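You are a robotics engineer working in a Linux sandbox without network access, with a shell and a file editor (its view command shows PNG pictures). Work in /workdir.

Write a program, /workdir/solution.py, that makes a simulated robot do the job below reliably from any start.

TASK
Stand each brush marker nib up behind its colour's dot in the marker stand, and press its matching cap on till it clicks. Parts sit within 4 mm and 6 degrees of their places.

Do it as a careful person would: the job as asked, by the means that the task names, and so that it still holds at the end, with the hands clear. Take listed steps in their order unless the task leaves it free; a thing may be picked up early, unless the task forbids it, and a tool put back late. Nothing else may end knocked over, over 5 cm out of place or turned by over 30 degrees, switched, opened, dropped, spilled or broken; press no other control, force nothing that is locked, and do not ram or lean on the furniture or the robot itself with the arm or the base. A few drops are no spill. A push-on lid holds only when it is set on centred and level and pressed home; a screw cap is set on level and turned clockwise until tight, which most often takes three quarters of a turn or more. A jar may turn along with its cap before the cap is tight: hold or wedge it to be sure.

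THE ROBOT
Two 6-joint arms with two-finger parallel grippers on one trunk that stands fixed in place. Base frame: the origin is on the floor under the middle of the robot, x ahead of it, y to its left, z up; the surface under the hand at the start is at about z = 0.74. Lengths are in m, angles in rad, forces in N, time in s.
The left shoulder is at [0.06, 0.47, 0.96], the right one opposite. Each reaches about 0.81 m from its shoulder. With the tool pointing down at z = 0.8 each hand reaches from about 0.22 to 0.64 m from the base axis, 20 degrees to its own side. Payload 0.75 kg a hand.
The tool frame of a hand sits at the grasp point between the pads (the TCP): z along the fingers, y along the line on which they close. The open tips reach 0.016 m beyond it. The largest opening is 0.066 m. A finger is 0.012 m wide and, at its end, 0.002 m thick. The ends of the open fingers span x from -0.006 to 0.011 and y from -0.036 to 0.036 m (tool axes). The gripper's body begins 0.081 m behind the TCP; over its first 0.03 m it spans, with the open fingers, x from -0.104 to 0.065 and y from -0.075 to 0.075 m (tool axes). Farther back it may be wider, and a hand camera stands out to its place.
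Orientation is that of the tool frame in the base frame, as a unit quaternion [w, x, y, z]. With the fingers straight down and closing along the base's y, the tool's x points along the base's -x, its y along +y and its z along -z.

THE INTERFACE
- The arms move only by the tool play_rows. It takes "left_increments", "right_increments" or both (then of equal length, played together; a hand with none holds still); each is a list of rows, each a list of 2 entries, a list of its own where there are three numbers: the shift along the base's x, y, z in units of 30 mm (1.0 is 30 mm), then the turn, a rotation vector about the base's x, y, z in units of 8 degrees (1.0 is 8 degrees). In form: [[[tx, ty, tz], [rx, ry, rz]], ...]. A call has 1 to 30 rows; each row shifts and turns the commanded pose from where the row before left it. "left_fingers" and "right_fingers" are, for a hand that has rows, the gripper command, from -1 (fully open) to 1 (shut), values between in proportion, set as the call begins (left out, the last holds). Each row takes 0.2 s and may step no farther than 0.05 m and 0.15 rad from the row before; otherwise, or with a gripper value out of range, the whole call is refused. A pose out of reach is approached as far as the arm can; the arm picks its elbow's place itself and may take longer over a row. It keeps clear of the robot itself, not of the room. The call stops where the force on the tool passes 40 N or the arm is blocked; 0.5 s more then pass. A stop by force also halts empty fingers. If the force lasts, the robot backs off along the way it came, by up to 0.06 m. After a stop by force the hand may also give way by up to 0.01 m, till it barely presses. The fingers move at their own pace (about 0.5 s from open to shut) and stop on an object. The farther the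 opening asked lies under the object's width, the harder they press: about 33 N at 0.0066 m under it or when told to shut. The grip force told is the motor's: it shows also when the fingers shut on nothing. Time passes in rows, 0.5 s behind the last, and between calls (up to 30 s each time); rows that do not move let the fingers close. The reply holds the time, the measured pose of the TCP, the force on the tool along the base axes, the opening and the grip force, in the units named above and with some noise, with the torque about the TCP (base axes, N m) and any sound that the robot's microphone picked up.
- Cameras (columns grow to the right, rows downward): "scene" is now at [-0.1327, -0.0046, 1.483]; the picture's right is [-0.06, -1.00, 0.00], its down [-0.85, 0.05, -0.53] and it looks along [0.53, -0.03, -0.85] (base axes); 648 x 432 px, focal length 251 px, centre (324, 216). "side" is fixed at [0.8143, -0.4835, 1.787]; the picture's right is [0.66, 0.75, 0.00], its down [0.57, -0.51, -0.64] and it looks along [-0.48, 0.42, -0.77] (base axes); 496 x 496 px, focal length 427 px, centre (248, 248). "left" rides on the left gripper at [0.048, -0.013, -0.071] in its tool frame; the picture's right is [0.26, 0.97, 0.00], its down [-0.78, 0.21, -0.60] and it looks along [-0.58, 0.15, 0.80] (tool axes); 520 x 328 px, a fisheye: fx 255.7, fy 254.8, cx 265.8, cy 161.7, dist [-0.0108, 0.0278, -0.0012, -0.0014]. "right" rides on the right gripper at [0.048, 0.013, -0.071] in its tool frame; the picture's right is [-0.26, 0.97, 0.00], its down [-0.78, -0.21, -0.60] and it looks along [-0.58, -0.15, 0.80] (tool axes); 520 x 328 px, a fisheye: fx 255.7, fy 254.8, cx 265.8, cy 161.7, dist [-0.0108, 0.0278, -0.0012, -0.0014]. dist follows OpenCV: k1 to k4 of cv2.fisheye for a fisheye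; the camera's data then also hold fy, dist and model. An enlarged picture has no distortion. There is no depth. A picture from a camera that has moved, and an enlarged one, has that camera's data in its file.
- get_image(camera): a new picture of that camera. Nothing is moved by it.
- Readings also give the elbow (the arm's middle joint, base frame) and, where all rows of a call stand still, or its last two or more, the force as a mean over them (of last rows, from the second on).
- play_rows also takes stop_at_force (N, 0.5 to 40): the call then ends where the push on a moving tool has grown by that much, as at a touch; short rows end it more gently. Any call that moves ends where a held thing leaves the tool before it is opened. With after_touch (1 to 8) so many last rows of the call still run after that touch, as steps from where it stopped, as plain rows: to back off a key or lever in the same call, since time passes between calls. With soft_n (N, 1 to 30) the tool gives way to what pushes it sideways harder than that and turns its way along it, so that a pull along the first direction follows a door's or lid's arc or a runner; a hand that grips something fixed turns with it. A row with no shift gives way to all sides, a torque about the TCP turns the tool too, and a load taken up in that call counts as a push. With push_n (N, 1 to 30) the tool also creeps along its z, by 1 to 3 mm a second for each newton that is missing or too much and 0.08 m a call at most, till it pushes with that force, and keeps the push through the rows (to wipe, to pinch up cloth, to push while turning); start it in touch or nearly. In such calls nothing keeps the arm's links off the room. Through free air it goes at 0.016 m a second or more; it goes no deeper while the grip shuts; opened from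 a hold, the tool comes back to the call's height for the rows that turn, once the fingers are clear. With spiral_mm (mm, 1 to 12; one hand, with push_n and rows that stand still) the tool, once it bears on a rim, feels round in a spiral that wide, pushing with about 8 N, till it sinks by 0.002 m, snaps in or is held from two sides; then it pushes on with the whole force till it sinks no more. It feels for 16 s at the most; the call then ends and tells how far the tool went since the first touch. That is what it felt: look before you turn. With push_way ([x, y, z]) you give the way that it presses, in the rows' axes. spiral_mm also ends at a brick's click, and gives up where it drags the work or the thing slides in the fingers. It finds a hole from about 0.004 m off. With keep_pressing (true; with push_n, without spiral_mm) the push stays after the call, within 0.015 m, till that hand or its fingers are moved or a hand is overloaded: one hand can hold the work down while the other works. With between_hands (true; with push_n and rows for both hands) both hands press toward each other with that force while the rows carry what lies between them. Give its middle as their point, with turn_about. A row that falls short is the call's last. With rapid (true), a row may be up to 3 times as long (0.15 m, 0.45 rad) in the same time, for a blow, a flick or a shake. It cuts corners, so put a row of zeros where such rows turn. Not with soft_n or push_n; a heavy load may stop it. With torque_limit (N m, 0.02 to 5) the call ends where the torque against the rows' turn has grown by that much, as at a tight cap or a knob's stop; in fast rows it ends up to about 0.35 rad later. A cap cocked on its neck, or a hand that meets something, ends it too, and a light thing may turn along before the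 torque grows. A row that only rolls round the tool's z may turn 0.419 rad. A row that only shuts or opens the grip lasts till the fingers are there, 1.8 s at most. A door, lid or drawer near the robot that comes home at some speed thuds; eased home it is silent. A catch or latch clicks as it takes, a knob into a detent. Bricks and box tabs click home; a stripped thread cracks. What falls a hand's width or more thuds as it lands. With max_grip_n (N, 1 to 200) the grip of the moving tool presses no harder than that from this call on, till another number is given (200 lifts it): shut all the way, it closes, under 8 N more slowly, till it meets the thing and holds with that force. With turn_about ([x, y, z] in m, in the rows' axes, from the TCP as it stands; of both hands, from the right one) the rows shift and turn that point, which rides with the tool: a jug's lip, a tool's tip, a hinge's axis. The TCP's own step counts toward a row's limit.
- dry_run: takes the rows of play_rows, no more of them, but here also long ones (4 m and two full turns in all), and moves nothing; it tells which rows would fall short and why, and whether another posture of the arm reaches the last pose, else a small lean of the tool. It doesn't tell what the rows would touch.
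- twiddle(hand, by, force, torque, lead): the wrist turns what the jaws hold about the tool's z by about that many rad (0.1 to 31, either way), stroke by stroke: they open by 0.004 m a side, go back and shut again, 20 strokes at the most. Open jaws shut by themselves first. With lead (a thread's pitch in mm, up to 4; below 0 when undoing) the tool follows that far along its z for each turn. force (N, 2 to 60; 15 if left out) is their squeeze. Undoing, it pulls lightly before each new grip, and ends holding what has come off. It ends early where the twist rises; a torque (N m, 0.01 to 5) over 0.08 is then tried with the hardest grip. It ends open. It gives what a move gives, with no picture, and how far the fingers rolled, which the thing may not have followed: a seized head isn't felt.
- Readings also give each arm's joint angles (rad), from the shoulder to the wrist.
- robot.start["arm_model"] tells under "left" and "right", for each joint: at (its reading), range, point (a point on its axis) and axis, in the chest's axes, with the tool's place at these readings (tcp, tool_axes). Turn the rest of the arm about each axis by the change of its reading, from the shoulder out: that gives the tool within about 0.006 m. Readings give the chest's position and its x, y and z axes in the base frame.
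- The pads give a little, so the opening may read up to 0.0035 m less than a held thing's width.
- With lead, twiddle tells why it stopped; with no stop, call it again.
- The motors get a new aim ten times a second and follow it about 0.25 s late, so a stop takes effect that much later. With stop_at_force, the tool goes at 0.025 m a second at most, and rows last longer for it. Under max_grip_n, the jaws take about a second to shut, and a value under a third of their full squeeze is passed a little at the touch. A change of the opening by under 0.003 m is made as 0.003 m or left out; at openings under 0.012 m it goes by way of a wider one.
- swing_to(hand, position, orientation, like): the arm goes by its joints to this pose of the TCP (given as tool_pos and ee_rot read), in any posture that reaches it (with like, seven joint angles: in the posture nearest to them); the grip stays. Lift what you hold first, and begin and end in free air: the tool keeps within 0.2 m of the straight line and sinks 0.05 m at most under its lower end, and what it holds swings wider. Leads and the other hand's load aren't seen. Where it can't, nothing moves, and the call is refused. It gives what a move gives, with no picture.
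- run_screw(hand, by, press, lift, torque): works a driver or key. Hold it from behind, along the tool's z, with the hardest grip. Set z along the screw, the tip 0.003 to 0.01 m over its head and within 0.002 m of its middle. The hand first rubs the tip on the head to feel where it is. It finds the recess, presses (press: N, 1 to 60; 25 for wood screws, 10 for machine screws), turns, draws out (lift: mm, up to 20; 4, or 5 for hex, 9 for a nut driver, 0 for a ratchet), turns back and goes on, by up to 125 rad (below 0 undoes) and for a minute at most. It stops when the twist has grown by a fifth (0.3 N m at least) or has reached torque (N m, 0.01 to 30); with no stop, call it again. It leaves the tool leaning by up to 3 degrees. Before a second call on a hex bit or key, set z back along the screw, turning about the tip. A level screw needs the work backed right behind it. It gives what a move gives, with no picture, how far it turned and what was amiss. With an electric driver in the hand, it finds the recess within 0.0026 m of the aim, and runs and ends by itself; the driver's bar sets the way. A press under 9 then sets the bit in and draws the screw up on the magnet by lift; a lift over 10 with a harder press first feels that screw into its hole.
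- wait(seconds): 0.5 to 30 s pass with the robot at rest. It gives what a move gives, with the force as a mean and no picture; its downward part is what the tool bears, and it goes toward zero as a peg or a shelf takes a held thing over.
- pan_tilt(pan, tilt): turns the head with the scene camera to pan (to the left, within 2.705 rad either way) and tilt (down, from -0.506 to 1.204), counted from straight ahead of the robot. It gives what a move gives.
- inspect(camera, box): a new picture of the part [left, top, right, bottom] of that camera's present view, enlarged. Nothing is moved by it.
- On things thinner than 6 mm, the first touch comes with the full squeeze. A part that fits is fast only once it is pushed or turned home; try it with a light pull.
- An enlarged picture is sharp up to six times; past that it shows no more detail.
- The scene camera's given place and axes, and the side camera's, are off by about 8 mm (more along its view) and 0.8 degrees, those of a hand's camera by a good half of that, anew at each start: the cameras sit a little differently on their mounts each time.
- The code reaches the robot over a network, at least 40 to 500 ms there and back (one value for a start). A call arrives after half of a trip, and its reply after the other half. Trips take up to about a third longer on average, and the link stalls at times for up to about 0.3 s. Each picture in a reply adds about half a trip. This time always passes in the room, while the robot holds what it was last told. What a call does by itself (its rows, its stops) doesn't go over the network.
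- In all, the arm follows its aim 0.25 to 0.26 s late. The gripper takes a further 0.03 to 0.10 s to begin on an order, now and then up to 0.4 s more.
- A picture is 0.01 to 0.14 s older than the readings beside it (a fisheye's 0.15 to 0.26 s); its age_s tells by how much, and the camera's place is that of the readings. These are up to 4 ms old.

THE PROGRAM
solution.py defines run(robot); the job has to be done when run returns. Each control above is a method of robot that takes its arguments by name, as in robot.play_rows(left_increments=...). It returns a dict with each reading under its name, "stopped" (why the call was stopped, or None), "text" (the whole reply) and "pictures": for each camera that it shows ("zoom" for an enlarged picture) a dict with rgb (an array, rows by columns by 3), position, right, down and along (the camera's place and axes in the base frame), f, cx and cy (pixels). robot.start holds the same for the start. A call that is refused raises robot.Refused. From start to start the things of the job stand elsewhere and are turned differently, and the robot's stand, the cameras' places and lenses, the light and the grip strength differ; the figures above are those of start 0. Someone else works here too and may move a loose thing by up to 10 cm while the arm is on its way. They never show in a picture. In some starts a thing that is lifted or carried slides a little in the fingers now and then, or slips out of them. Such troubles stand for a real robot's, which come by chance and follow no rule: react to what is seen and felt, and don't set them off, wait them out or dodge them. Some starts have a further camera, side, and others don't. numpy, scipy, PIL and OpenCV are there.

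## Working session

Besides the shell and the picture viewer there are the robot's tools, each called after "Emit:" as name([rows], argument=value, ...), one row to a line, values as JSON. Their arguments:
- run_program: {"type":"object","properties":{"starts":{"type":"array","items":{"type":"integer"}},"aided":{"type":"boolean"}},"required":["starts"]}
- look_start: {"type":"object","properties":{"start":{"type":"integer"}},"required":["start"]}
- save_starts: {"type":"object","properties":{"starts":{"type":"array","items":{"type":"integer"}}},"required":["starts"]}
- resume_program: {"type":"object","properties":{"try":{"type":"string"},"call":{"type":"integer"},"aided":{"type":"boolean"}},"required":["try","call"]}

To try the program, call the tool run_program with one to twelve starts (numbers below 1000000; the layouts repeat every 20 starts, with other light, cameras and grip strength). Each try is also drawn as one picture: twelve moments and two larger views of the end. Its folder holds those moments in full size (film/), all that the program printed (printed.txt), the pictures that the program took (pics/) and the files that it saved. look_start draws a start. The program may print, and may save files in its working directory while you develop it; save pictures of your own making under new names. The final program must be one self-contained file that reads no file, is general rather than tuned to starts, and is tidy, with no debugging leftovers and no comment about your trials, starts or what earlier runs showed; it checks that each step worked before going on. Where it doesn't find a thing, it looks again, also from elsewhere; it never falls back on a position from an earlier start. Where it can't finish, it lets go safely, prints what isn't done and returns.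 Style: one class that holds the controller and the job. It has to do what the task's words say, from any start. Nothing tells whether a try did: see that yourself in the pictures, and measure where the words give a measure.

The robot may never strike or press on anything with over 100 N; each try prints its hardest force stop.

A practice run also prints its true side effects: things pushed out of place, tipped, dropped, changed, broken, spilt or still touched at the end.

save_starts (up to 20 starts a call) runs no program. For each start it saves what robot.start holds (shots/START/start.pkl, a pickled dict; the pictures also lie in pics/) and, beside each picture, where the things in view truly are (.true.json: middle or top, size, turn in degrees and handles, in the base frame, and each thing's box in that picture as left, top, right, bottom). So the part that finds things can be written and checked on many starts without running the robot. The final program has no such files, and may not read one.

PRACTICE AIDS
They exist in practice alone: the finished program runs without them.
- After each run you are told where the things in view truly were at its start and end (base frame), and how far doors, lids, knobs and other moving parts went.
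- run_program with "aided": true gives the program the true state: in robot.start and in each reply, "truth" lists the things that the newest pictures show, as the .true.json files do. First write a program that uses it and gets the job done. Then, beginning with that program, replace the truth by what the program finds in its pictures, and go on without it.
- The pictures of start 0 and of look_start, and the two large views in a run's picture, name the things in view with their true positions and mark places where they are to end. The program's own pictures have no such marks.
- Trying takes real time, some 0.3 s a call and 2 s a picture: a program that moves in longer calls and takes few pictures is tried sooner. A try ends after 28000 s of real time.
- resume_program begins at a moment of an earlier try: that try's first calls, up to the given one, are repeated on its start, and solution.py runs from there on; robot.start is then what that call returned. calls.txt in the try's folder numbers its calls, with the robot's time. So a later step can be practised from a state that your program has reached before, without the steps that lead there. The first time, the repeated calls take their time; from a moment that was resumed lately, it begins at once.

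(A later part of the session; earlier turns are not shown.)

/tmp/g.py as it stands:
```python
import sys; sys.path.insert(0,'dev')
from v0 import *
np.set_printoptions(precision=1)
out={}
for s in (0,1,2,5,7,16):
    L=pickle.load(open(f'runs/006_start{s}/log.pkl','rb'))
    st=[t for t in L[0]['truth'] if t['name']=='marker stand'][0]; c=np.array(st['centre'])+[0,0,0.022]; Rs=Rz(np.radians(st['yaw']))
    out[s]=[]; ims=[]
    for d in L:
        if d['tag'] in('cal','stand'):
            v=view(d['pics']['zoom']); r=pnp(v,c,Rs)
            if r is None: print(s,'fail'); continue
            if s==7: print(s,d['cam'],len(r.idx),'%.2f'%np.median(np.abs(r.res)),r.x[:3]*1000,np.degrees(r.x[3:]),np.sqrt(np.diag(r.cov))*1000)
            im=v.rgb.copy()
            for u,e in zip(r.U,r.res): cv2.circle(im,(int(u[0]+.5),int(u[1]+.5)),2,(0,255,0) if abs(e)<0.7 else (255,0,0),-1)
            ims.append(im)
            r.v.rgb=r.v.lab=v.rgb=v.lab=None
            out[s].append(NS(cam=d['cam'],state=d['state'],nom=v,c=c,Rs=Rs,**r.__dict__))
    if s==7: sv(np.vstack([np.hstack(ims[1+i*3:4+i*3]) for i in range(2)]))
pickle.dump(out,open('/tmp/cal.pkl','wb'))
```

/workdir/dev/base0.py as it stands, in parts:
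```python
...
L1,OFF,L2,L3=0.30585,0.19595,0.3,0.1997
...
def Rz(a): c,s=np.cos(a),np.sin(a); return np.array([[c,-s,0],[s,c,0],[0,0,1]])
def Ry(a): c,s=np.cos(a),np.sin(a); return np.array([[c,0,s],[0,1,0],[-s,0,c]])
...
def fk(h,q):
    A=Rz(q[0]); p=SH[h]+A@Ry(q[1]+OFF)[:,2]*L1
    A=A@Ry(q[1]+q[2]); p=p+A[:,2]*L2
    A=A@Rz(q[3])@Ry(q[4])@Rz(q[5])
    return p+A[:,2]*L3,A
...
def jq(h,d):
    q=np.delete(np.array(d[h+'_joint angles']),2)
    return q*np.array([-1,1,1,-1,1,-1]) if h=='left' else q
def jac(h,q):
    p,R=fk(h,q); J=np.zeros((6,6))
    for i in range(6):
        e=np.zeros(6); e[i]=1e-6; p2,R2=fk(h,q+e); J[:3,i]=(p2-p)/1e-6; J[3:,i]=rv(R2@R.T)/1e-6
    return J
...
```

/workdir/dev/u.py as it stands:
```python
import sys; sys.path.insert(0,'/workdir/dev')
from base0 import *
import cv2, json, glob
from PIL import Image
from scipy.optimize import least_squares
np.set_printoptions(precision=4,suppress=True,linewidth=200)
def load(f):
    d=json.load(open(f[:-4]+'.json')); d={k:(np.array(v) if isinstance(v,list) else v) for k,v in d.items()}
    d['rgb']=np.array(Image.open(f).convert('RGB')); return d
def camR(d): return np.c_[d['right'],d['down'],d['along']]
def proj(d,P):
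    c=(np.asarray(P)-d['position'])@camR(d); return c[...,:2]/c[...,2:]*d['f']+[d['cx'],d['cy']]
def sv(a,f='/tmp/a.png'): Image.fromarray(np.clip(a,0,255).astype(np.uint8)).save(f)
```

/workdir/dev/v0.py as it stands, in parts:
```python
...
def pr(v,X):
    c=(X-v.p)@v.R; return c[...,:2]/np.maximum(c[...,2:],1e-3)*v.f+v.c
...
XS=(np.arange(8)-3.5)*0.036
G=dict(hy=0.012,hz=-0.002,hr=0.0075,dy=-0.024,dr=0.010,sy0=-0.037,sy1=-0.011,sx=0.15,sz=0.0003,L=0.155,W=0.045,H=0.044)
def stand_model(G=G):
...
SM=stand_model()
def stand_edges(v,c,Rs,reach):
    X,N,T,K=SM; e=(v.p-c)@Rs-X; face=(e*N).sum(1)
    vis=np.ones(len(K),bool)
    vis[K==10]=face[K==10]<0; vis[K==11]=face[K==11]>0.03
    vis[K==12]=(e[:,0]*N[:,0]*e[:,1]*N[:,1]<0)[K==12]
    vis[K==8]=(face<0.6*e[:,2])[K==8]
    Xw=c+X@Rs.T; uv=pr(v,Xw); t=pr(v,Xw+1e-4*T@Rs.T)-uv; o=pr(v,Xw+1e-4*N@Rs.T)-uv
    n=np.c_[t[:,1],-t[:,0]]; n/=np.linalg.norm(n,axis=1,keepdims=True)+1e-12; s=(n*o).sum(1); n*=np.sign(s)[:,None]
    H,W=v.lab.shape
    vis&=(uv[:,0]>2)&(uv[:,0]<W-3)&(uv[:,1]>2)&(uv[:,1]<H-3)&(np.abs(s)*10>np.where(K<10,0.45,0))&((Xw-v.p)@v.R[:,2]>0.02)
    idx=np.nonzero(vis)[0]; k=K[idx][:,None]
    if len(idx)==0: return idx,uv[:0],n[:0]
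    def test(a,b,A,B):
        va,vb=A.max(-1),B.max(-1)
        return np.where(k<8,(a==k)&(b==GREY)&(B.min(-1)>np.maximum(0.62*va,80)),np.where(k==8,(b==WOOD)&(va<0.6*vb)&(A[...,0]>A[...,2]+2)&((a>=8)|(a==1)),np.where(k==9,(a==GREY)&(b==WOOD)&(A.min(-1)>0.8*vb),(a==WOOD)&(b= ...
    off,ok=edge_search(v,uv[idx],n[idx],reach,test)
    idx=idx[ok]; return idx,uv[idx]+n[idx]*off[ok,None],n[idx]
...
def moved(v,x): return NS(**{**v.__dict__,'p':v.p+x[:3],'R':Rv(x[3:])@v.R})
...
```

View /tmp/a.png

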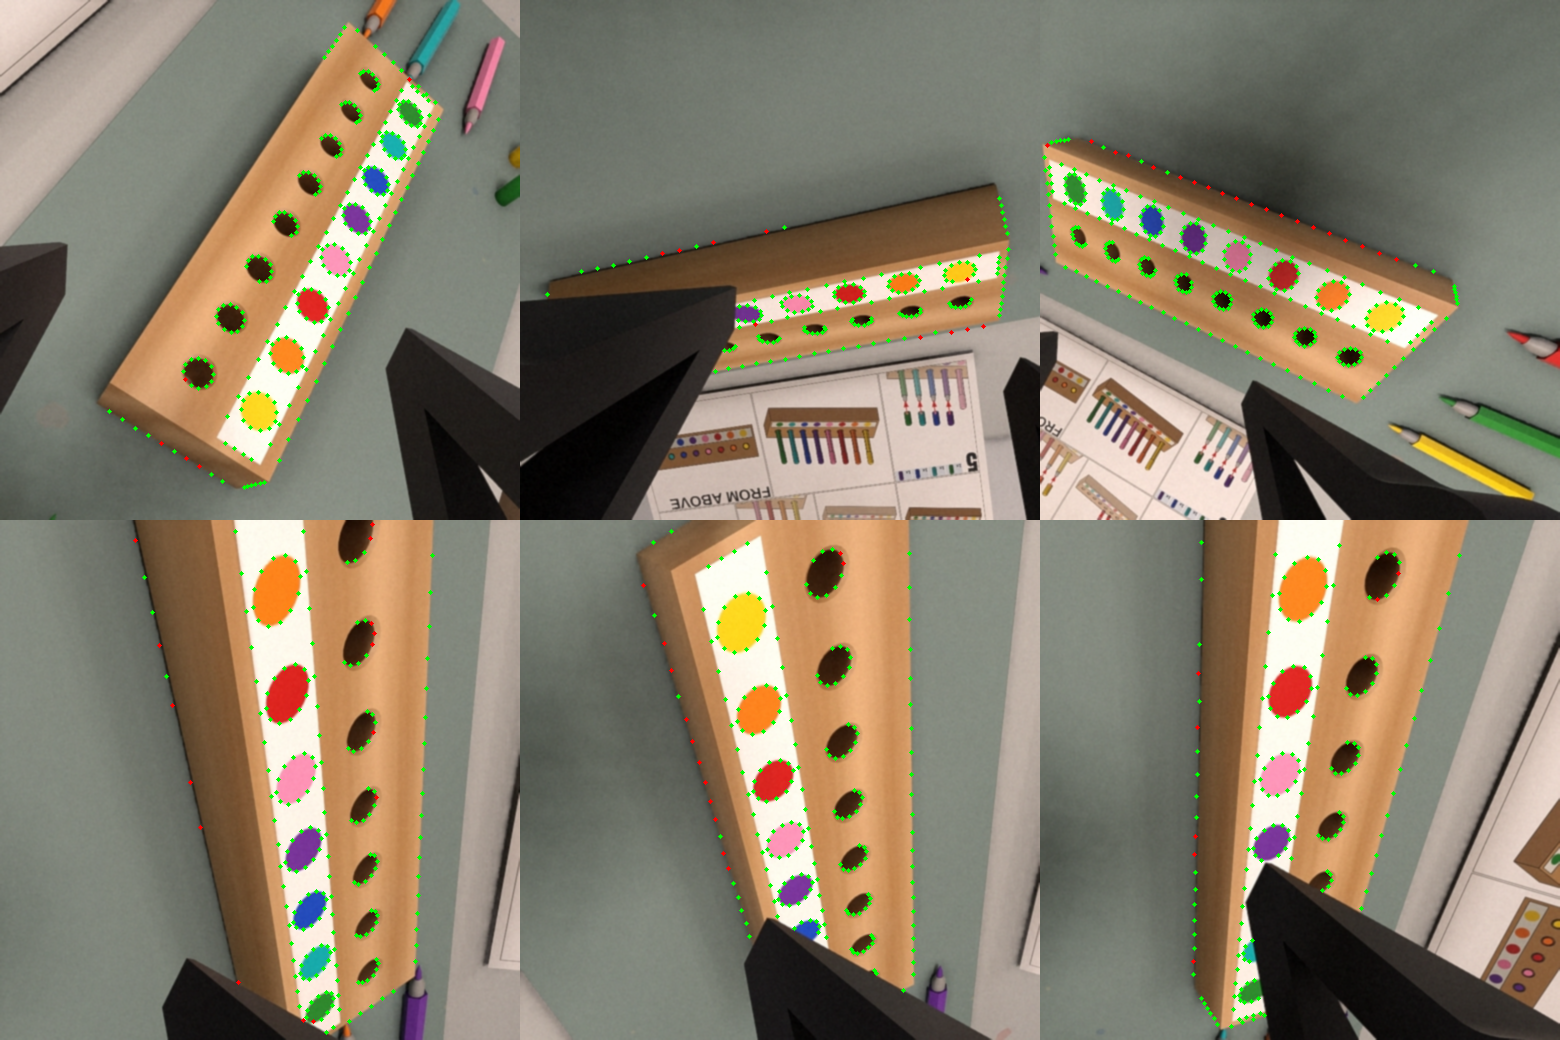

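```bash
cd /workdir; cat > /tmp/g2.py <<'E'
import sys; sys.path.insert(0,'dev')
from v0 import *
out=pickle.load(open('/tmp/cal.pkl','rb'))
keys=[k for k in G if k!='H']; models=[stand_model({**G,k:G[k]+1e-4})[0] for k in keys]
for s in out:
  for cam in('left','right'):
    A=[];b=[]
    for r in out[s]:
        if r.cam!=cam: continue
        m=(SM[3][r.idx]!=11)&(np.abs(r.res)<1.2); idx=r.idx[m]
        f=lambda x,X:((pr(moved(r.v,x),r.c+X[idx]@r.Rs.T)-r.U[m])*r.n[m]).sum(1)
        e=f(np.zeros(6),SM[0]); J=np.array([f(d*1e-5,SM[0])-e for d in np.eye(6)]).T; Jg=np.array([f(np.zeros(6),X)-e for X in models]).T/1e-4
        Pm=np.eye(len(e))-J@np.linalg.pinv(J); A.append(Pm@Jg); b.append(Pm@e)
    A=np.vstack(A);b=np.concatenate(b); x=np.linalg.lstsq(A,-b,rcond=None)[0]
    print(s,cam,{k:round(float(G[k]+d)*1000,2) for k,d in zip(keys,x)},round(b.std(),2),round((A@x+b).std(),2))
E
python3 /tmp/g2.py
cat > /tmp/g3.py <<'E'
import sys; sys.path.insert(0,'dev')
from v0 import *
np.set_printoptions(precision=1)
out=pickle.load(open('/tmp/cal.pkl','rb'))
sk=lambda v:np.array([[0,-v[2],v[1]],[v[2],0,-v[0]],[-v[1],v[0],0]])
def feats(r):
    h=r.cam; q=jq(h,r.state); p,R=fk(h,q); c=r.nom.p; J=jac(h,q); Jc=J.copy(); Jc[:3]+=-sk(c-p)@J[3:]
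    F={}
    F['bt']=np.vstack([np.eye(3),np.zeros((3,3))])
    F['br']=np.vstack([-sk(c-r.c),np.eye(3)])
    F['wr']=np.vstack([-sk(c-p),np.eye(3)])
    F['ct']=np.vstack([R,np.zeros((3,3))])
    F['cr']=np.vstack([np.zeros((3,3)),R])
    F['jo']=Jc[:,1:5]
    F['js']=Jc*(q-[0,0.4,1.3,0,1.3,0])
    g=-(J[2]+(-sk(-R[:,2]*0.11)@J[3:])[2])
    F['gr']=(Jc*g)[:,1:5]*10
    A=Rz(q[0]); F['ll']=np.vstack([np.c_[A@Ry(q[1]+OFF)[:,2],A@Ry(q[1]+q[2])[:,2]],np.zeros((3,2))])
    return F
for s in out:
  for cam in('left','right'):
    D=[r for r in out[s] if r.cam==cam and len(r.idx)>120 and np.median(np.abs(r.res))<0.35]; Fs=[feats(r) for r in D]
    print(s,cam,len(D))
    for names in sys.argv[1:]:
        names=names.split(',')
        A=[np.hstack([F[n] for n in names]) for F in Fs]
        Wt=[np.linalg.cholesky(np.linalg.inv(r.cov*0.25+np.diag([0.0005**2]*3+[0.002**2]*3))).T for r in D]
        x=np.linalg.lstsq(np.vstack([w@a for w,a in zip(Wt,A)]+[np.eye(A[0].shape[1])/0.1]),np.concatenate([w@r.x for w,r in zip(Wt,D)]+[np.zeros(A[0].shape[1])]),rcond=None)[0]
        e=np.array([a@x-r.x for a,r in zip(A,D)]); k=0; t=''
        for n in names: w=Fs[0][n].shape[1]; t+=f' {n}{np.round(x[k:k+w]*1000).astype(int)}'; k+=w
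        print('   ',e.std(0)*1000,t)
E
python3 /tmp/g3.py bt,br,ct,cr,jo bt,wr,ct,cr  bt,br,ct,cr,jo,wr bt,br,ct,cr,jo,gr,js,ll,wr
```

```text
0 left {'hy': 11.96, 'hz': -1.75, 'hr': 7.64, 'dy': -24.05, 'dr': 10.0, 'sy0': -37.07, 'sy1': -10.91, 'sx': 150.01, 'sz': 0.16, 'L': 154.96, 'W': 45.04} 0.25 0.18
0 right {'hy': 11.93, 'hz': -1.85, 'hr': 7.48, 'dy': -23.99, 'dr': 9.91, 'sy0': -37.05, 'sy1': -10.84, 'sx': 150.04, 'sz': 0.12, 'L': 154.95, 'W': 44.98} 0.24 0.19
1 left {'hy': 12.0, 'hz': -1.85, 'hr': 7.58, 'dy': -23.96, 'dr': 9.88, 'sy0': -37.19, 'sy1': -10.85, 'sx': 149.98, 'sz': 0.24, 'L': 154.95, 'W': 45.01} 0.29 0.23
1 right {'hy': 11.98, 'hz': -1.83, 'hr': 7.47, 'dy': -24.05, 'dr': 9.88, 'sy0': -37.14, 'sy1': -10.89, 'sx': 149.99, 'sz': 0.16, 'L': 154.94, 'W': 45.01} 0.26 0.2
2 left {'hy': 11.98, 'hz': -1.82, 'hr': 7.61, 'dy': -23.99, 'dr': 9.97, 'sy0': -37.07, 'sy1': -10.92, 'sx': 149.97, 'sz': 0.24, 'L': 154.98, 'W': 45.0} 0.24 0.19
2 right {'hy': 12.01, 'hz': -1.79, 'hr': 7.61, 'dy': -23.98, 'dr': 9.97, 'sy0': -37.13, 'sy1': -10.94, 'sx': 150.03, 'sz': 0.25, 'L': 154.98, 'W': 45.02} 0.23 0.18
5 left {'hy': 12.02, 'hz': -1.75, 'hr': 7.67, 'dy': -23.98, 'dr': 10.01, 'sy0': -37.07, 'sy1': -10.97, 'sx': 149.91, 'sz': 0.28, 'L': 155.0, 'W': 44.99} 0.26 0.2
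5 right {'hy': 12.04, 'hz': -1.72, 'hr': 7.61, 'dy': -24.07, 'dr': 10.02, 'sy0': -37.07, 'sy1': -10.94, 'sx': 149.94, 'sz': 0.17, 'L': 154.97, 'W': 45.06} 0.27 0.21
7 left {'hy': 11.94, 'hz': -1.73, 'hr': 7.61, 'dy': -24.04, 'dr': 9.97, 'sy0': -37.05, 'sy1': -10.91, 'sx': 150.01, 'sz': 0.22, 'L': 154.97, 'W': 45.05} 0.24 0.18
7 right {'hy': 11.92, 'hz': -1.73, 'hr': 7.57, 'dy': -24.01, 'dr': 10.0, 'sy0': -37.01, 'sy1': -10.92, 'sx': 149.99, 'sz': 0.2, 'L': 154.99, 'W': 45.0} 0.23 0.19
16 left {'hy': 11.99, 'hz': -1.86, 'hr': 7.66, 'dy': -23.99, 'dr': 9.96, 'sy0': -37.16, 'sy1': -10.94, 'sx': 150.0, 'sz': 0.21, 'L': 154.99, 'W': 45.0} 0.27 0.22
16 right {'hy': 11.97, 'hz': -1.75, 'hr': 7.5, 'dy': -24.08, 'dr': 9.93, 'sy0': -37.14, 'sy1': -10.92, 'sx': 149.98, 'sz': 0.13, 'L': 154.93, 'W': 45.03} 0.25 0.2
0 left 30
    [0.3 0.2 0.4 0.8 1.9 0.6]  bt[-2  5  1] br[-4  4  3] ct[ 1 -3 -3] cr[  1   9 -73] jo[  4  -9 -32 -10]
    [2.1 2.1 2.1 4.7 5.9 7.4]  bt[-1  0 -1] wr[-36  25  31] ct[ 1 -3 -7] cr[ -1   8 -49]
    [0.3 0.2 0.4 0.7 1.9 0.5]  bt[-1  5  1] br[-5  2  3] ct[ 1 -3 -3] cr[  1   9 -73] jo[  5 -10 -32 -10] wr[ 1  2 -1]
    [0.3 0.2 0.4 0.8 1.8 0.5]  bt[0 6 2] br[-5  2  5] ct[ 1 -3 -3] cr[  0   9 -73] jo[  2  -9 -32  -9] gr[0 0 0 2] js[ 2  3  2 -1  2  0] ll[-1  0] wr[ 0  1 -1]
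0 right 30
    [0.7 0.5 0.6 1.4 2.9 2. ]  bt[  9 -20  -2] br[  4   5 -40] ct[-5  1  4] cr[ 4  2 42] jo[ -1 -16 117 -16]
    [ 5.7  5.7  7.3 13.4 16.5 20.7]  bt[ 3 -2  1] wr[ 113   89 -146] ct[-6  1 -1] cr[ 13  -1 -43]
    [0.7 0.5 0.5 1.2 2.8 1.9]  bt[  9 -20   0] br[  7  -1 -38] ct[-5  1  4] cr[ 4  2 40] jo[  2 -18 115 -16] wr[-2  7 -5]
    [0.6 0.4 0.5 1.2 2.4 1.9]  bt[ 13 -18   2] br[ 11  -4 -41] ct[-5  2  3] cr[ 4  2 40] jo[-21 -16 115 -13] gr[ 6 -3 -1 -2] js[ 3 -4  9 -1  4  0] ll[-3 -2] wr[-6 10 -4]
1 left 29
    [0.4 0.7 0.7 2.7 1.5 1.4]  bt[ 3 11  1] br[-10   3  22] ct[ 1 -1  0] cr[ -1  -8 -63] jo[ -3  -1 -57 -35]
    [ 2.9  3.9  3.7 12.  13.3 18.2]  bt[ 3  0 -5] wr[-76  42  73] ct[ 2 -1 -8] cr[ -3 -18 -15]
    [0.4 0.7 0.7 2.7 1.4 1.3]  bt[ 3 11  1] br[-9  1 20] ct[ 1 -1  0] cr[ -1  -8 -60] jo[ -2  -2 -55 -35] wr[-3  4  5]
    [0.4 0.6 0.5 2.3 0.9 1.2]  bt[ 8 10  2] br[-10   1  26] ct[ 1 -1 -1] cr[ -1  -9 -62] jo[-14   1 -56 -32] gr[1 1 5 0] js[6 6 3 1 3 0] ll[-3  0] wr[-3  2  3]
1 right 29
    [0.2 0.4 0.4 1.8 1.1 0.4]  bt[-3  0  2] br[-3 -5  2] ct[-4 -5 10] cr[-5  6 14] jo[  6  -5  -2 -10]
    [0.6 0.7 1.  3.9 4.3 5.1]  bt[ 0  2 -2] wr[ -2 -11   6] ct[-3 -5  7] cr[-4  4 17]
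    [0.2 0.4 0.4 1.8 1.  0.4]  bt[-3  0  2] br[-1 -6  2] ct[-4 -5 10] cr[-5  6 15] jo[  6  -5  -2 -10] wr[-3  0  1]
    [0.2 0.4 0.3 1.7 1.  0.4]  bt[-2  0  3] br[ 0 -7  2] ct[-4 -5 11] cr[-5  6 15] jo[ 12  -5  -2 -11] gr[-1  0  1  1] js[0 2 0 0 0 0] ll[0 0] wr[-3 -1  1]
2 left 30
    [0.6 0.4 0.5 2.  3.  0.5]  bt[-6 -7 -2] br[  9  -7 -16] ct[-1 -2  5] cr[ 2 11 16] jo[-1  0 40 -1]
    [1.7 1.9 1.9 3.9 6.  4.9]  bt[-1 -4 -1] wr[ 33 -42 -50] ct[-1 -3  4] cr[  3  11 -10]
    [0.6 0.4 0.5 2.  3.1 0.5]  bt[-6 -7 -2] br[ 10  -7 -17] ct[-1 -2  5] cr[ 2 11 17] jo[-1  0 40 -1] wr[-1  0  1]
    [0.7 0.4 0.5 2.  3.  0.4]  bt[-7 -6 -3] br[ 11  -6 -17] ct[-1 -2  5] cr[ 2 11 17] jo[ 3 -5 40 -1] gr[-1  2 -1 -3] js[-1  0 -2  0 -1  0] ll[0 1] wr[-1  0  0]
2 right 29
    [0.5 0.4 0.5 2.4 2.1 1.2]  bt[-7  6 -3] br[3 0 7] ct[ 1 -5  1] cr[  3  -5 -36] jo[  1  -8 -41  11]
    [1.7 2.4 3.6 5.4 4.3 9.7]  bt[-3  3  1] wr[-30 -37  48] ct[ 1 -4  2] cr[ 1 -7 -1]
    [0.5 0.4 0.5 2.4 2.1 1.2]  bt[-7  6 -3] br[4 1 7] ct[ 1 -5  1] cr[  3  -5 -37] jo[  1  -8 -41  11] wr[-1 -1 -1]
    [0.4 0.3 0.5 2.1 1.9 1.1]  bt[-7  7  0] br[ 9 -2  9] ct[ 1 -5  1] cr[  3  -5 -37] jo[ -3  -1 -42   9] gr[1 0 2 0] js[-1 -1 -4  0 -1  0] ll[1 1] wr[-2  0 -2]
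5 left 30
    [0.6 1.  1.2 5.2 1.9 1.6]  bt[-2 -1 -8] br[-3 12  1] ct[ 1 -4 -6] cr[3 1 0] jo[-11  -8   1   6]
    [0.7 1.2 1.9 6.2 3.3 3. ]  bt[ 0 -1  2] wr[-11   0   1] ct[ 0 -3 -5] cr[5 2 1]
    [0.6 1.  1.2 5.1 2.  1.6]  bt[-2  0 -9] br[-3 13  3] ct[ 1 -4 -6] cr[ 3  0 -2] jo[-12  -9  -1   6] wr[ 3 -3 -5]
    [0.6 1.  1.2 4.8 1.8 1.7]  bt[ 1 -1 -7] br[-5 12  6] ct[ 1 -4 -6] cr[ 3  1 -3] jo[-17 -15  -1   9] gr[1 2 3 2] js[4 7 5 1 3 0] ll[-2  0] wr[ 4 -3 -6]
5 right 29
    [0.3 0.4 0.4 1.6 0.7 0.8]  bt[-4  7 -2] br[-6 -1 14] ct[-1 -1 -1] cr[11 -1 18] jo[  0  -2 -39   7]
    [1.8 2.  3.2 5.9 6.1 6.9]  bt[-2  3  1] wr[-42 -34  50] ct[-1 -1  1] cr[ 9 -2 50]
    [0.3 0.4 0.3 1.6 0.6 0.8]  bt[-5  8 -1] br[-5  0 15] ct[-1 -1 -1] cr[11 -2 17] jo[  1  -3 -39   7] wr[-2  0 -2]
    [0.3 0.4 0.3 1.3 0.7 0.6]  bt[-4  8 -1] br[-4  0 14] ct[-1 -1 -1] cr[11 -2 18] jo[ -5   3 -39   7] gr[ 0 -1  1  0] js[1 2 0 0 0 0] ll[-1  0] wr[-3 -2 -1]
7 left 30
    [0.3 0.2 0.6 1.  1.9 0.7]  bt[ 9 10  5] br[-5 -3 20] ct[ 1  1 -6] cr[ -2  -5 -26] jo[  3   7 -50 -11]
    [2.5 2.5 3.7 5.6 5.6 9.3]  bt[ 2  4 -2] wr[-44  47  66] ct[ 2  1 -8] cr[-4 -6 15]
    [0.3 0.2 0.6 1.  1.9 0.7]  bt[ 9 10  6] br[-5 -5 20] ct[ 1  1 -6] cr[ -2  -5 -26] jo[  4   6 -49 -11] wr[ 0  3 -1]
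    [0.3 0.2 0.5 1.1 1.9 0.7]  bt[10 10  6] br[-6 -5 22] ct[ 1  1 -6] cr[ -2  -5 -27] jo[  0   7 -50 -10] gr[ 1 -1 -1  0] js[1 3 2 0 1 0] ll[-1  0] wr[ 2  3 -1]
7 right 30
    [0.5 0.3 0.5 1.1 2.3 0.8]  bt[-6  2 -1] br[-1  5 10] ct[ 1 -1  0] cr[ 7 -4 21] jo[  1  -5 -12 -17]
    [1.  1.5 2.  9.  8.6 8.8]  bt[ 1  4 -3] wr[ -4 -14  24] ct[ 1  0 -6] cr[ 6 -4 33]
    [0.5 0.3 0.5 1.1 2.3 0.8]  bt[-6  2 -1] br[-2  4 11] ct[ 1 -1  0] cr[ 7 -4 20] jo[  1  -5 -13 -17] wr[ 1  1 -1]
    [0.5 0.3 0.5 1.  2.2 0.7]  bt[-7  2  2] br[-1  3 12] ct[ 1 -1  0] cr[ 7 -4 20] jo[  3  -9 -13 -18] gr[ 0  2  2 -1] js[-1  1  0  0 -1  0] ll[0 1] wr[ 2  2 -2]
16 left 29
    [0.6 0.8 1.  4.  2.9 1.1]  bt[ 5 -2 -2] br[0 0 2] ct[-2  2  1] cr[ -9  -5 -14] jo[-5  4  2 20]
    [1.3 1.3 1.8 8.2 8.7 6.7]  bt[1 1 4] wr[14  6  1] ct[-2  2  6] cr[ -8  -3 -17]
    [0.6 0.8 0.9 4.  2.9 1.1]  bt[ 5 -2 -1] br[-2 -1  2] ct[-2  2  1] cr[ -9  -5 -14] jo[-4  3  1 20] wr[2 0 0]
    [0.6 0.8 0.8 3.7 2.6 1.2]  bt[ 6 -3 -1] br[-4 -2  3] ct[-2  2  1] cr[ -9  -5 -14] jo[-14  -2   2  22] gr[ 2  1 -1  0] js[2 7 6 0 2 1] ll[-2  0] wr[5 3 0]
16 right 30
    [0.4 0.5 0.4 2.4 1.8 0.5]  bt[ 0  1 -3] br[-3  8  7] ct[-4 -2  1] cr[ 0  4 36] jo[ -8  -1 -14  23]
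    [ 1.3  0.8  1.4  8.4  8.6 10.8]  bt[-1 -4  7] wr[-12  -2  18] ct[-4 -2  7] cr[-4 13 43]
    [0.4 0.5 0.4 2.4 1.8 0.5]  bt[ 0  1 -3] br[-3  7  6] ct[-4 -2  1] cr[ 0  4 37] jo[ -8  -2 -14  23] wr[-1  0  1]
    [0.4 0.5 0.4 2.3 1.8 0.4]  bt[0 1 0] br[-1  6  7] ct[-4 -2  2] cr[ 0  4 37] jo[  3 -12 -14  23] gr[-1  3  2  1] js[0 6 2 0 0 0] ll[0 0] wr[-1  0  1]
```

```bash
cd /workdir; sed -i 's/hz=-0.002,hr=0.0075,dy=-0.024,dr=0.010,sy0=-0.037,sy1=-0.011,sx=0.15,sz=0.0003/hz=-0.0018,hr=0.0076,dy=-0.024,dr=0.00996,sy0=-0.0371,sy1=-0.0109,sx=0.15,sz=0.0002/; s/vis\[K==11\]=face\[K==11\]>0.03/vis[K==11]=False/' dev/v0.py; python3 /tmp/g.py >/dev/null
python3 - <<'E'
s=open('/tmp/g3.py').read()
s=s.replace("    return F","    F['bz']=F['br'][:,2:]; F['bl']=(Jc*np.tanh(g/0.01))[:,3:5]; F['b5']=Jc[:,5:]*np.tanh(R[2,1]*10)\n    return F")
s=s.replace("print(s,cam,len(D))","pass").replace("print('   ',","print(s,cam[0],")
open('/tmp/g3.py','w').write(s)
E
python3 /tmp/g3.py bt,bz,ct,cr,jo bt,bz,ct,cr,jo,gr bt,bz,ct,cr,jo,bl,b5
```

```text
0 l [0.3 0.3 0.4 0.6 1.1 0.5]  bt[-1  6 -1] bz[2] ct[ 1 -3 -3] cr[  1   9 -73] jo[  0  -8 -34 -10]
0 l [0.3 0.3 0.4 0.5 1.1 0.6]  bt[-2  6 -1] bz[2] ct[ 1 -3 -3] cr[  1   8 -73] jo[  2 -11 -34 -10] gr[ 0  1 -1 -1]
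0 l [0.3 0.3 0.4 0.5 1.1 0.5]  bt[-1  6 -1] bz[2] ct[ 1 -3 -3] cr[  1   9 -73] jo[  0  -8 -34 -10] bl[0 0] b5[0]
0 r [0.7 0.5 0.6 1.4 2.  2.1]  bt[ 10 -21  -2] bz[-38] ct[-5  2  4] cr[ 4  2 44] jo[ -2 -16 119 -16]
0 r [0.7 0.4 0.5 1.5 2.2 2.1]  bt[  9 -21  -2] bz[-39] ct[-5  2  4] cr[ 4  2 43] jo[  5 -17 119 -15] gr[-1  0 -1 -6]
0 r [0.7 0.5 0.6 1.5 2.  2. ]  bt[ 10 -21  -2] bz[-38] ct[-5  2  3] cr[ 3  2 44] jo[ -2 -15 119 -15] bl[ 0 -1] b5[0]
1 l [0.4 0.5 0.9 1.9 1.2 1.3]  bt[ 3 12  0] bz[18] ct[1 0 0] cr[  1  -8 -68] jo[ -4  -2 -60 -35]
1 l [0.4 0.5 0.9 1.9 1.1 1.2]  bt[ 4 12  0] bz[18] ct[1 0 0] cr[  1  -8 -68] jo[ -4 -17 -60 -35] gr[ 0  6  0 -7]
1 l [0.3 0.5 0.9 1.9 1.3 1.2]  bt[ 3 12  0] bz[18] ct[1 0 0] cr[  2  -8 -68] jo[ -4  -2 -60 -35] bl[ 0 -1] b5[0]
1 r [0.2 0.4 0.4 1.6 0.7 0.7]  bt[-3 -1 -1] bz[1] ct[-4 -5 10] cr[-4  6 13] jo[  2  -5  -4 -10]
1 r [0.2 0.4 0.4 1.5 0.8 0.6]  bt[-3 -1 -1] bz[1] ct[-4 -5 10] cr[-4  6 13] jo[  3  -5  -3 -10] gr[ 0  0 -3 -1]
1 r [0.2 0.4 0.4 1.5 0.8 0.6]  bt[-3 -1 -1] bz[1] ct[-4 -5 10] cr[-4  6 13] jo[  3  -5  -3 -10] bl[-1  0] b5[0]
2 l [0.3 0.3 0.5 1.  1.4 0.6]  bt[-7 -7  0] bz[-14] ct[-2 -2  4] cr[ 1 12 18] jo[ 6 -3 43  0]
2 l [0.3 0.3 0.5 1.  1.4 0.6]  bt[-7 -7  0] bz[-15] ct[-2 -2  4] cr[ 1 12 18] jo[ 4 -5 43  0] gr[ 0  1 -1 -2]
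2 l [0.3 0.3 0.5 1.  1.4 0.6]  bt[-7 -7  0] bz[-14] ct[-2 -2  4] cr[ 1 12 18] jo[ 6 -3 43  0] bl[0 0] b5[0]
2 r [0.3 0.3 0.4 1.7 1.5 0.8]  bt[-6  6 -3] bz[9] ct[ 0 -5  1] cr[  3  -5 -34] jo[ -1  -6 -40  10]
2 r [0.3 0.3 0.4 1.7 1.4 0.7]  bt[-6  6 -3] bz[9] ct[ 0 -5  1] cr[  3  -5 -34] jo[ -2  -7 -40  10] gr[ 0  1  1 -1]
2 r [0.3 0.3 0.4 1.7 1.4 0.8]  bt[-6  6 -2] bz[9] ct[ 0 -5  1] cr[  3  -5 -34] jo[ -1  -6 -39  10] bl[0 0] b5[0]
5 l [0.5 0.8 1.1 2.6 1.9 1.1]  bt[ 0 -1 -2] bz[-1] ct[ 0 -3 -6] cr[ 6  0 -2] jo[-3 -7 -3  6]
5 l [0.5 0.8 1.1 2.1 1.2 1.1]  bt[ 0 -1 -2] bz[-1] ct[ 0 -3 -6] cr[ 5  0 -2] jo[ -5 -23  -3   4] gr[ 0  6  6 -3]
5 l [0.6 0.8 1.1 2.1 1.5 1.1]  bt[ 0 -1 -2] bz[-1] ct[ 0 -3 -6] cr[ 5  0 -2] jo[-3 -7 -3  5] bl[2 1] b5[0]
5 r [0.3 0.4 0.4 1.3 0.8 0.6]  bt[-5  8 -1] bz[13] ct[-1 -1 -1] cr[11 -1 17] jo[  1  -2 -40   6]
5 r [0.4 0.4 0.4 1.2 0.7 0.6]  bt[-5  8 -1] bz[13] ct[-1 -1  0] cr[11 -1 17] jo[  0  -2 -40   6] gr[0 0 1 1]
5 r [0.3 0.4 0.4 1.2 0.7 0.6]  bt[-5  8 -1] bz[13] ct[-1 -1  0] cr[11 -1 17] jo[  1  -2 -40   6] bl[0 0] b5[0]
7 l [0.2 0.2 0.4 1.2 1.8 0.7]  bt[ 7 11  0] bz[21] ct[ 1  1 -6] cr[ -2  -4 -25] jo[ -5   6 -49 -10]
7 l [0.2 0.2 0.4 0.6 1.1 0.3]  bt[ 7 11 -1] bz[21] ct[ 1  1 -7] cr[ -2  -5 -25] jo[ -5  13 -49 -10] gr[ 0 -3 -5 -1]
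7 l [0.2 0.2 0.4 0.7 1.4 0.5]  bt[ 7 11  0] bz[21] ct[ 1  1 -6] cr[ -2  -5 -25] jo[ -4   6 -49 -10] bl[-2 -1] b5[0]
7 r [0.3 0.2 0.2 1.  1.2 0.6]  bt[-6  2  0] bz[10] ct[ 1 -1  0] cr[ 7 -4 20] jo[  1  -4 -12 -17]
7 r [0.3 0.2 0.2 0.6 1.  0.5]  bt[-6  2  0] bz[10] ct[ 1 -1  0] cr[ 7 -4 20] jo[  2  -4 -12 -17] gr[0 0 2 1]
7 r [0.3 0.2 0.2 0.6 1.  0.5]  bt[-6  2  0] bz[10] ct[ 1 -1  0] cr[ 7 -4 20] jo[  1  -4 -12 -17] bl[1 0] b5[0]
16 l [0.3 0.4 0.3 1.8 1.2 0.4]  bt[ 5 -2 -1] bz[1] ct[-2  2  1] cr[ -9  -5 -14] jo[-3  3  2 20]
16 l [0.3 0.4 0.3 1.7 1.1 0.5]  bt[ 5 -2 -2] bz[1] ct[-2  2  1] cr[ -9  -5 -14] jo[-7  7  2 20] gr[ 0 -1  0  0]
16 l [0.3 0.4 0.3 1.8 1.2 0.4]  bt[ 5 -2 -1] bz[1] ct[-2  2  1] cr[ -9  -5 -14] jo[-4  3  2 20] bl[0 0] b5[0]
16 r [0.4 0.4 0.6 1.6 1.6 0.7]  bt[1 2 0] bz[10] ct[-4 -2  1] cr[-2  4 41] jo[ -5   2 -11  23]
16 r [0.4 0.4 0.6 1.5 1.  0.8]  bt[1 2 0] bz[10] ct[-4 -2  1] cr[-1  4 41] jo[ -4   5 -11  23] gr[ 0 -1  4  4]
16 r [0.4 0.4 0.6 1.5 1.  0.8]  bt[1 2 0] bz[11] ct[-4 -2  1] cr[-1  4 41] jo[ -6   2 -11  23] bl[2 1] b5[0]
```

```bash
cd /workdir; ls; ls dev runs; cat dev/base0.py; cat dev/u.py; cat dev/mont.py
```

```text
dev
pics
runs
shots
solution.py
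start0
dev:
base0.py
mont.py
u.py
v0.py

runs:
002_start0
003_start0
003_start4
004_start0
004_start4
005_start4
006_start0
006_start1
006_start16
006_start2
006_start5
006_start7
import numpy as np, time, pickle, os
from scipy.spatial.transform import Rotation as Rot
def q2R(q): return Rot.from_quat([q[1],q[2],q[3],q[0]]).as_matrix()
def rv(R): return Rot.from_matrix(R).as_rotvec()
def Rv(v): return Rot.from_rotvec(v).as_matrix()
def unit(v): v=np.asarray(v,float); return v/np.linalg.norm(v)
DOWN=np.diag([-1.,1,-1])
class B:
    def __init__(s,robot):
        s.r=robot; s.last=robot.start; s.log=[]
        s.cmd={h:s.pose(h) for h in('left','right')}
    def pose(s,h): return np.array(s.last[h+'_tool_pos']),q2R(s.last[h+'_ee_rot'])
    def rec(s,tag,r,**k):
        d={a:b for a,b in r.items() if a!='pictures'}; d.update(k); d['tag']=tag
        d['cmd']={h:(c[0].copy(),c[1].copy()) for h,c in s.cmd.items()}
        d['pics']=r.get('pictures')
        s.log.append(d)
    def rows(s,h,dp,dr,n,tag='',hold=0,**k):
        row=[(np.array(dp)/n/0.03).tolist(),(np.array(dr)/n/np.radians(8)).tolist()]
        if 'fingers' in k: k[h+'_fingers']=k.pop('fingers')
        r=s.r.play_rows(**{h+'_increments':[row]*n+[[[0,0,0],[0,0,0]]]*hold},**k)
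        s.cmd[h]=(s.cmd[h][0]+dp,Rv(dr)@s.cmd[h][1]); s.last=r; s.rec(tag,r,hand=h)
        if r['stopped']: print('STOP',tag,r['stopped'])
        return r
    def goto(s,h,p,R,tag='',v=0.03,w=0.1,**k):
        dp=np.array(p)-s.cmd[h][0]; dr=rv(R@s.cmd[h][1].T)
        n=int(max(1,np.ceil(np.linalg.norm(dp)/v),np.ceil(np.linalg.norm(dr)/w)))
        m=(n+26)//27
        for i in range(m): r=s.rows(h,dp/m,dr/m,(n+m-1)//m,tag,**k)
        return r
    def zoom(s,cam,box,tag=''):
        r=s.r.inspect(camera=cam,box=[float(b) for b in box]); s.rec(tag,r,cam=cam,state={a:b for a,b in s.last.items() if a not in('pictures','truth','text')}); return r['pictures']['zoom']
    def img(s,cam,tag=''):
        r=s.r.get_image(camera=cam); s.rec(tag,r,cam=cam,state={a:b for a,b in s.last.items() if a not in('pictures','truth','text')}); return r['pictures'][cam]
    def save(s): pickle.dump(s.log,open('log.pkl','wb'))
L1,OFF,L2,L3=0.30585,0.19595,0.3,0.1997
SH={'left':np.array([0.06,0.47,0.96]),'right':np.array([0.06,-0.47,0.96])}
def Rz(a): c,s=np.cos(a),np.sin(a); return np.array([[c,-s,0],[s,c,0],[0,0,1]])
def Ry(a): c,s=np.cos(a),np.sin(a); return np.array([[c,0,s],[0,1,0],[-s,0,c]])
def Rx(a): c,s=np.cos(a),np.sin(a); return np.array([[1,0,0],[0,c,-s],[0,s,c]])
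def fk(h,q):
    A=Rz(q[0]); p=SH[h]+A@Ry(q[1]+OFF)[:,2]*L1
    A=A@Ry(q[1]+q[2]); p=p+A[:,2]*L2
    A=A@Rz(q[3])@Ry(q[4])@Rz(q[5])
    return p+A[:,2]*L3,A
def ik(h,p,R):
    w=p-R[:,2]*L3-SH[h]; q0=np.arctan2(w[1],w[0]); r=np.hypot(w[0],w[1]); d=np.linalg.norm(w)
    c=(d*d-L1*L1-L2*L2)/(2*L1*L2)
    if abs(c)>1: return None
    e=np.arccos(c); a=np.arctan2(r,w[2])-np.arctan2(L2*np.sin(e),L1+L2*np.cos(e))
    q1=a-OFF; q2=e+OFF
    M=(Rz(q0)@Ry(q1+q2)).T@R
    return np.array([q0,q1,q2,np.arctan2(M[1,2],M[0,2]),np.arccos(np.clip(M[2,2],-1,1)),np.arctan2(M[2,1],-M[2,0])])
def jq(h,d):
    q=np.delete(np.array(d[h+'_joint angles']),2)
    return q*np.array([-1,1,1,-1,1,-1]) if h=='left' else q
def jac(h,q):
    p,R=fk(h,q); J=np.zeros((6,6))
    for i in range(6):
        e=np.zeros(6); e[i]=1e-6; p2,R2=fk(h,q+e); J[:3,i]=(p2-p)/1e-6; J[3:,i]=rv(R2@R.T)/1e-6
    return J
def poses(s,h,P,tag='',**k):
    rows=[]
    for p,R in P:
        rows.append([((p-s.cmd[h][0])/0.03).tolist(),(rv(R@s.cmd[h][1].T)/np.radians(8)).tolist()]); s.cmd[h]=(p,R)
    if 'fingers' in k: k[h+'_fingers']=k.pop('fingers')
    r=s.r.play_rows(**{h+'_increments':rows},**k); s.last=r; s.rec(tag,r,hand=h)
    if r['stopped']: print('STOP',tag,r['stopped'])
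    return r
B.poses=poses
def gojoint(s,h,q,tag='',**k):
    q0=ik(h,*s.cmd[h]); P=[fk(h,q0+(q-q0)*t) for t in np.linspace(0,1,21)]
    n=max(max(np.linalg.norm(a[0]-b[0])/0.035,np.linalg.norm(rv(a[1]@b[1].T))/0.12) for a,b in zip(P,P[1:]))*20
    n=int(n)+1; P=[fk(h,q0+(q-q0)*t) for t in np.linspace(0,1,n+1)[1:]]+[fk(h,q)]*3
    for i in range(0,len(P),30): r=s.poses(h,P[i:i+30],tag,**k)
    return r
B.gojoint=gojoint
CAMP={'left':np.array([0.048,-0.013,-0.071]),'right':np.array([0.048,0.013,-0.071])}
def orth(M): U,_,V=np.linalg.svd(M); return U@V
CAMR={'left':orth(np.array([[0.26,0.97,0],[-0.78,0.21,-0.6],[-0.58,0.15,0.8]]).T),'right':orth(np.array([[-0.26,0.97,0],[-0.78,-0.21,-0.6],[-0.58,-0.15,0.8]]).T)}
def fish(c):
    r=np.hypot(c[...,0],c[...,1]); t=np.arctan2(r,c[...,2]); td=t*(1-0.0108*t**2+0.0278*t**4-0.0012*t**6-0.0014*t**8)
    return c[...,:2]*(td/r)[...,None]*[255.7,254.8]+[265.8,161.7]
import sys; sys.path.insert(0,'/workdir/dev')
from base0 import *
import cv2, json, glob
from PIL import Image
from scipy.optimize import least_squares
np.set_printoptions(precision=4,suppress=True,linewidth=200)
def load(f):
    d=json.load(open(f[:-4]+'.json')); d={k:(np.array(v) if isinstance(v,list) else v) for k,v in d.items()}
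    d['rgb']=np.array(Image.open(f).convert('RGB')); return d
def camR(d): return np.c_[d['right'],d['down'],d['along']]
def proj(d,P):
    c=(np.asarray(P)-d['position'])@camR(d); return c[...,:2]/c[...,2:]*d['f']+[d['cx'],d['cy']]
def sv(a,f='/tmp/a.png'): Image.fromarray(np.clip(a,0,255).astype(np.uint8)).save(f)
import sys
from PIL import Image, ImageDraw
def mont(files,out='/tmp/a.png',cols=3,scale=1.0):
    ims=[Image.open(f).convert('RGB') for f in files]
    if scale!=1: ims=[i.resize((int(i.width*scale),int(i.height*scale)),Image.LANCZOS) for i in ims]
    w=max(i.width for i in ims);h=max(i.height for i in ims)
    W=Image.new('RGB',(w*min(cols,len(ims)),h*((len(ims)+cols-1)//cols)))
    d=ImageDraw.Draw(W)
    for k,i in enumerate(ims):
        W.paste(i,(w*(k%cols),h*(k//cols))); d.text((w*(k%cols)+3,h*(k//cols)+2),files[k].split('/')[-1],fill=(255,255,0))
    W.save(out)
if __name__=='__main__':
    mont(sys.argv[3:],cols=int(sys.argv[1]),scale=float(sys.argv[2]))
```

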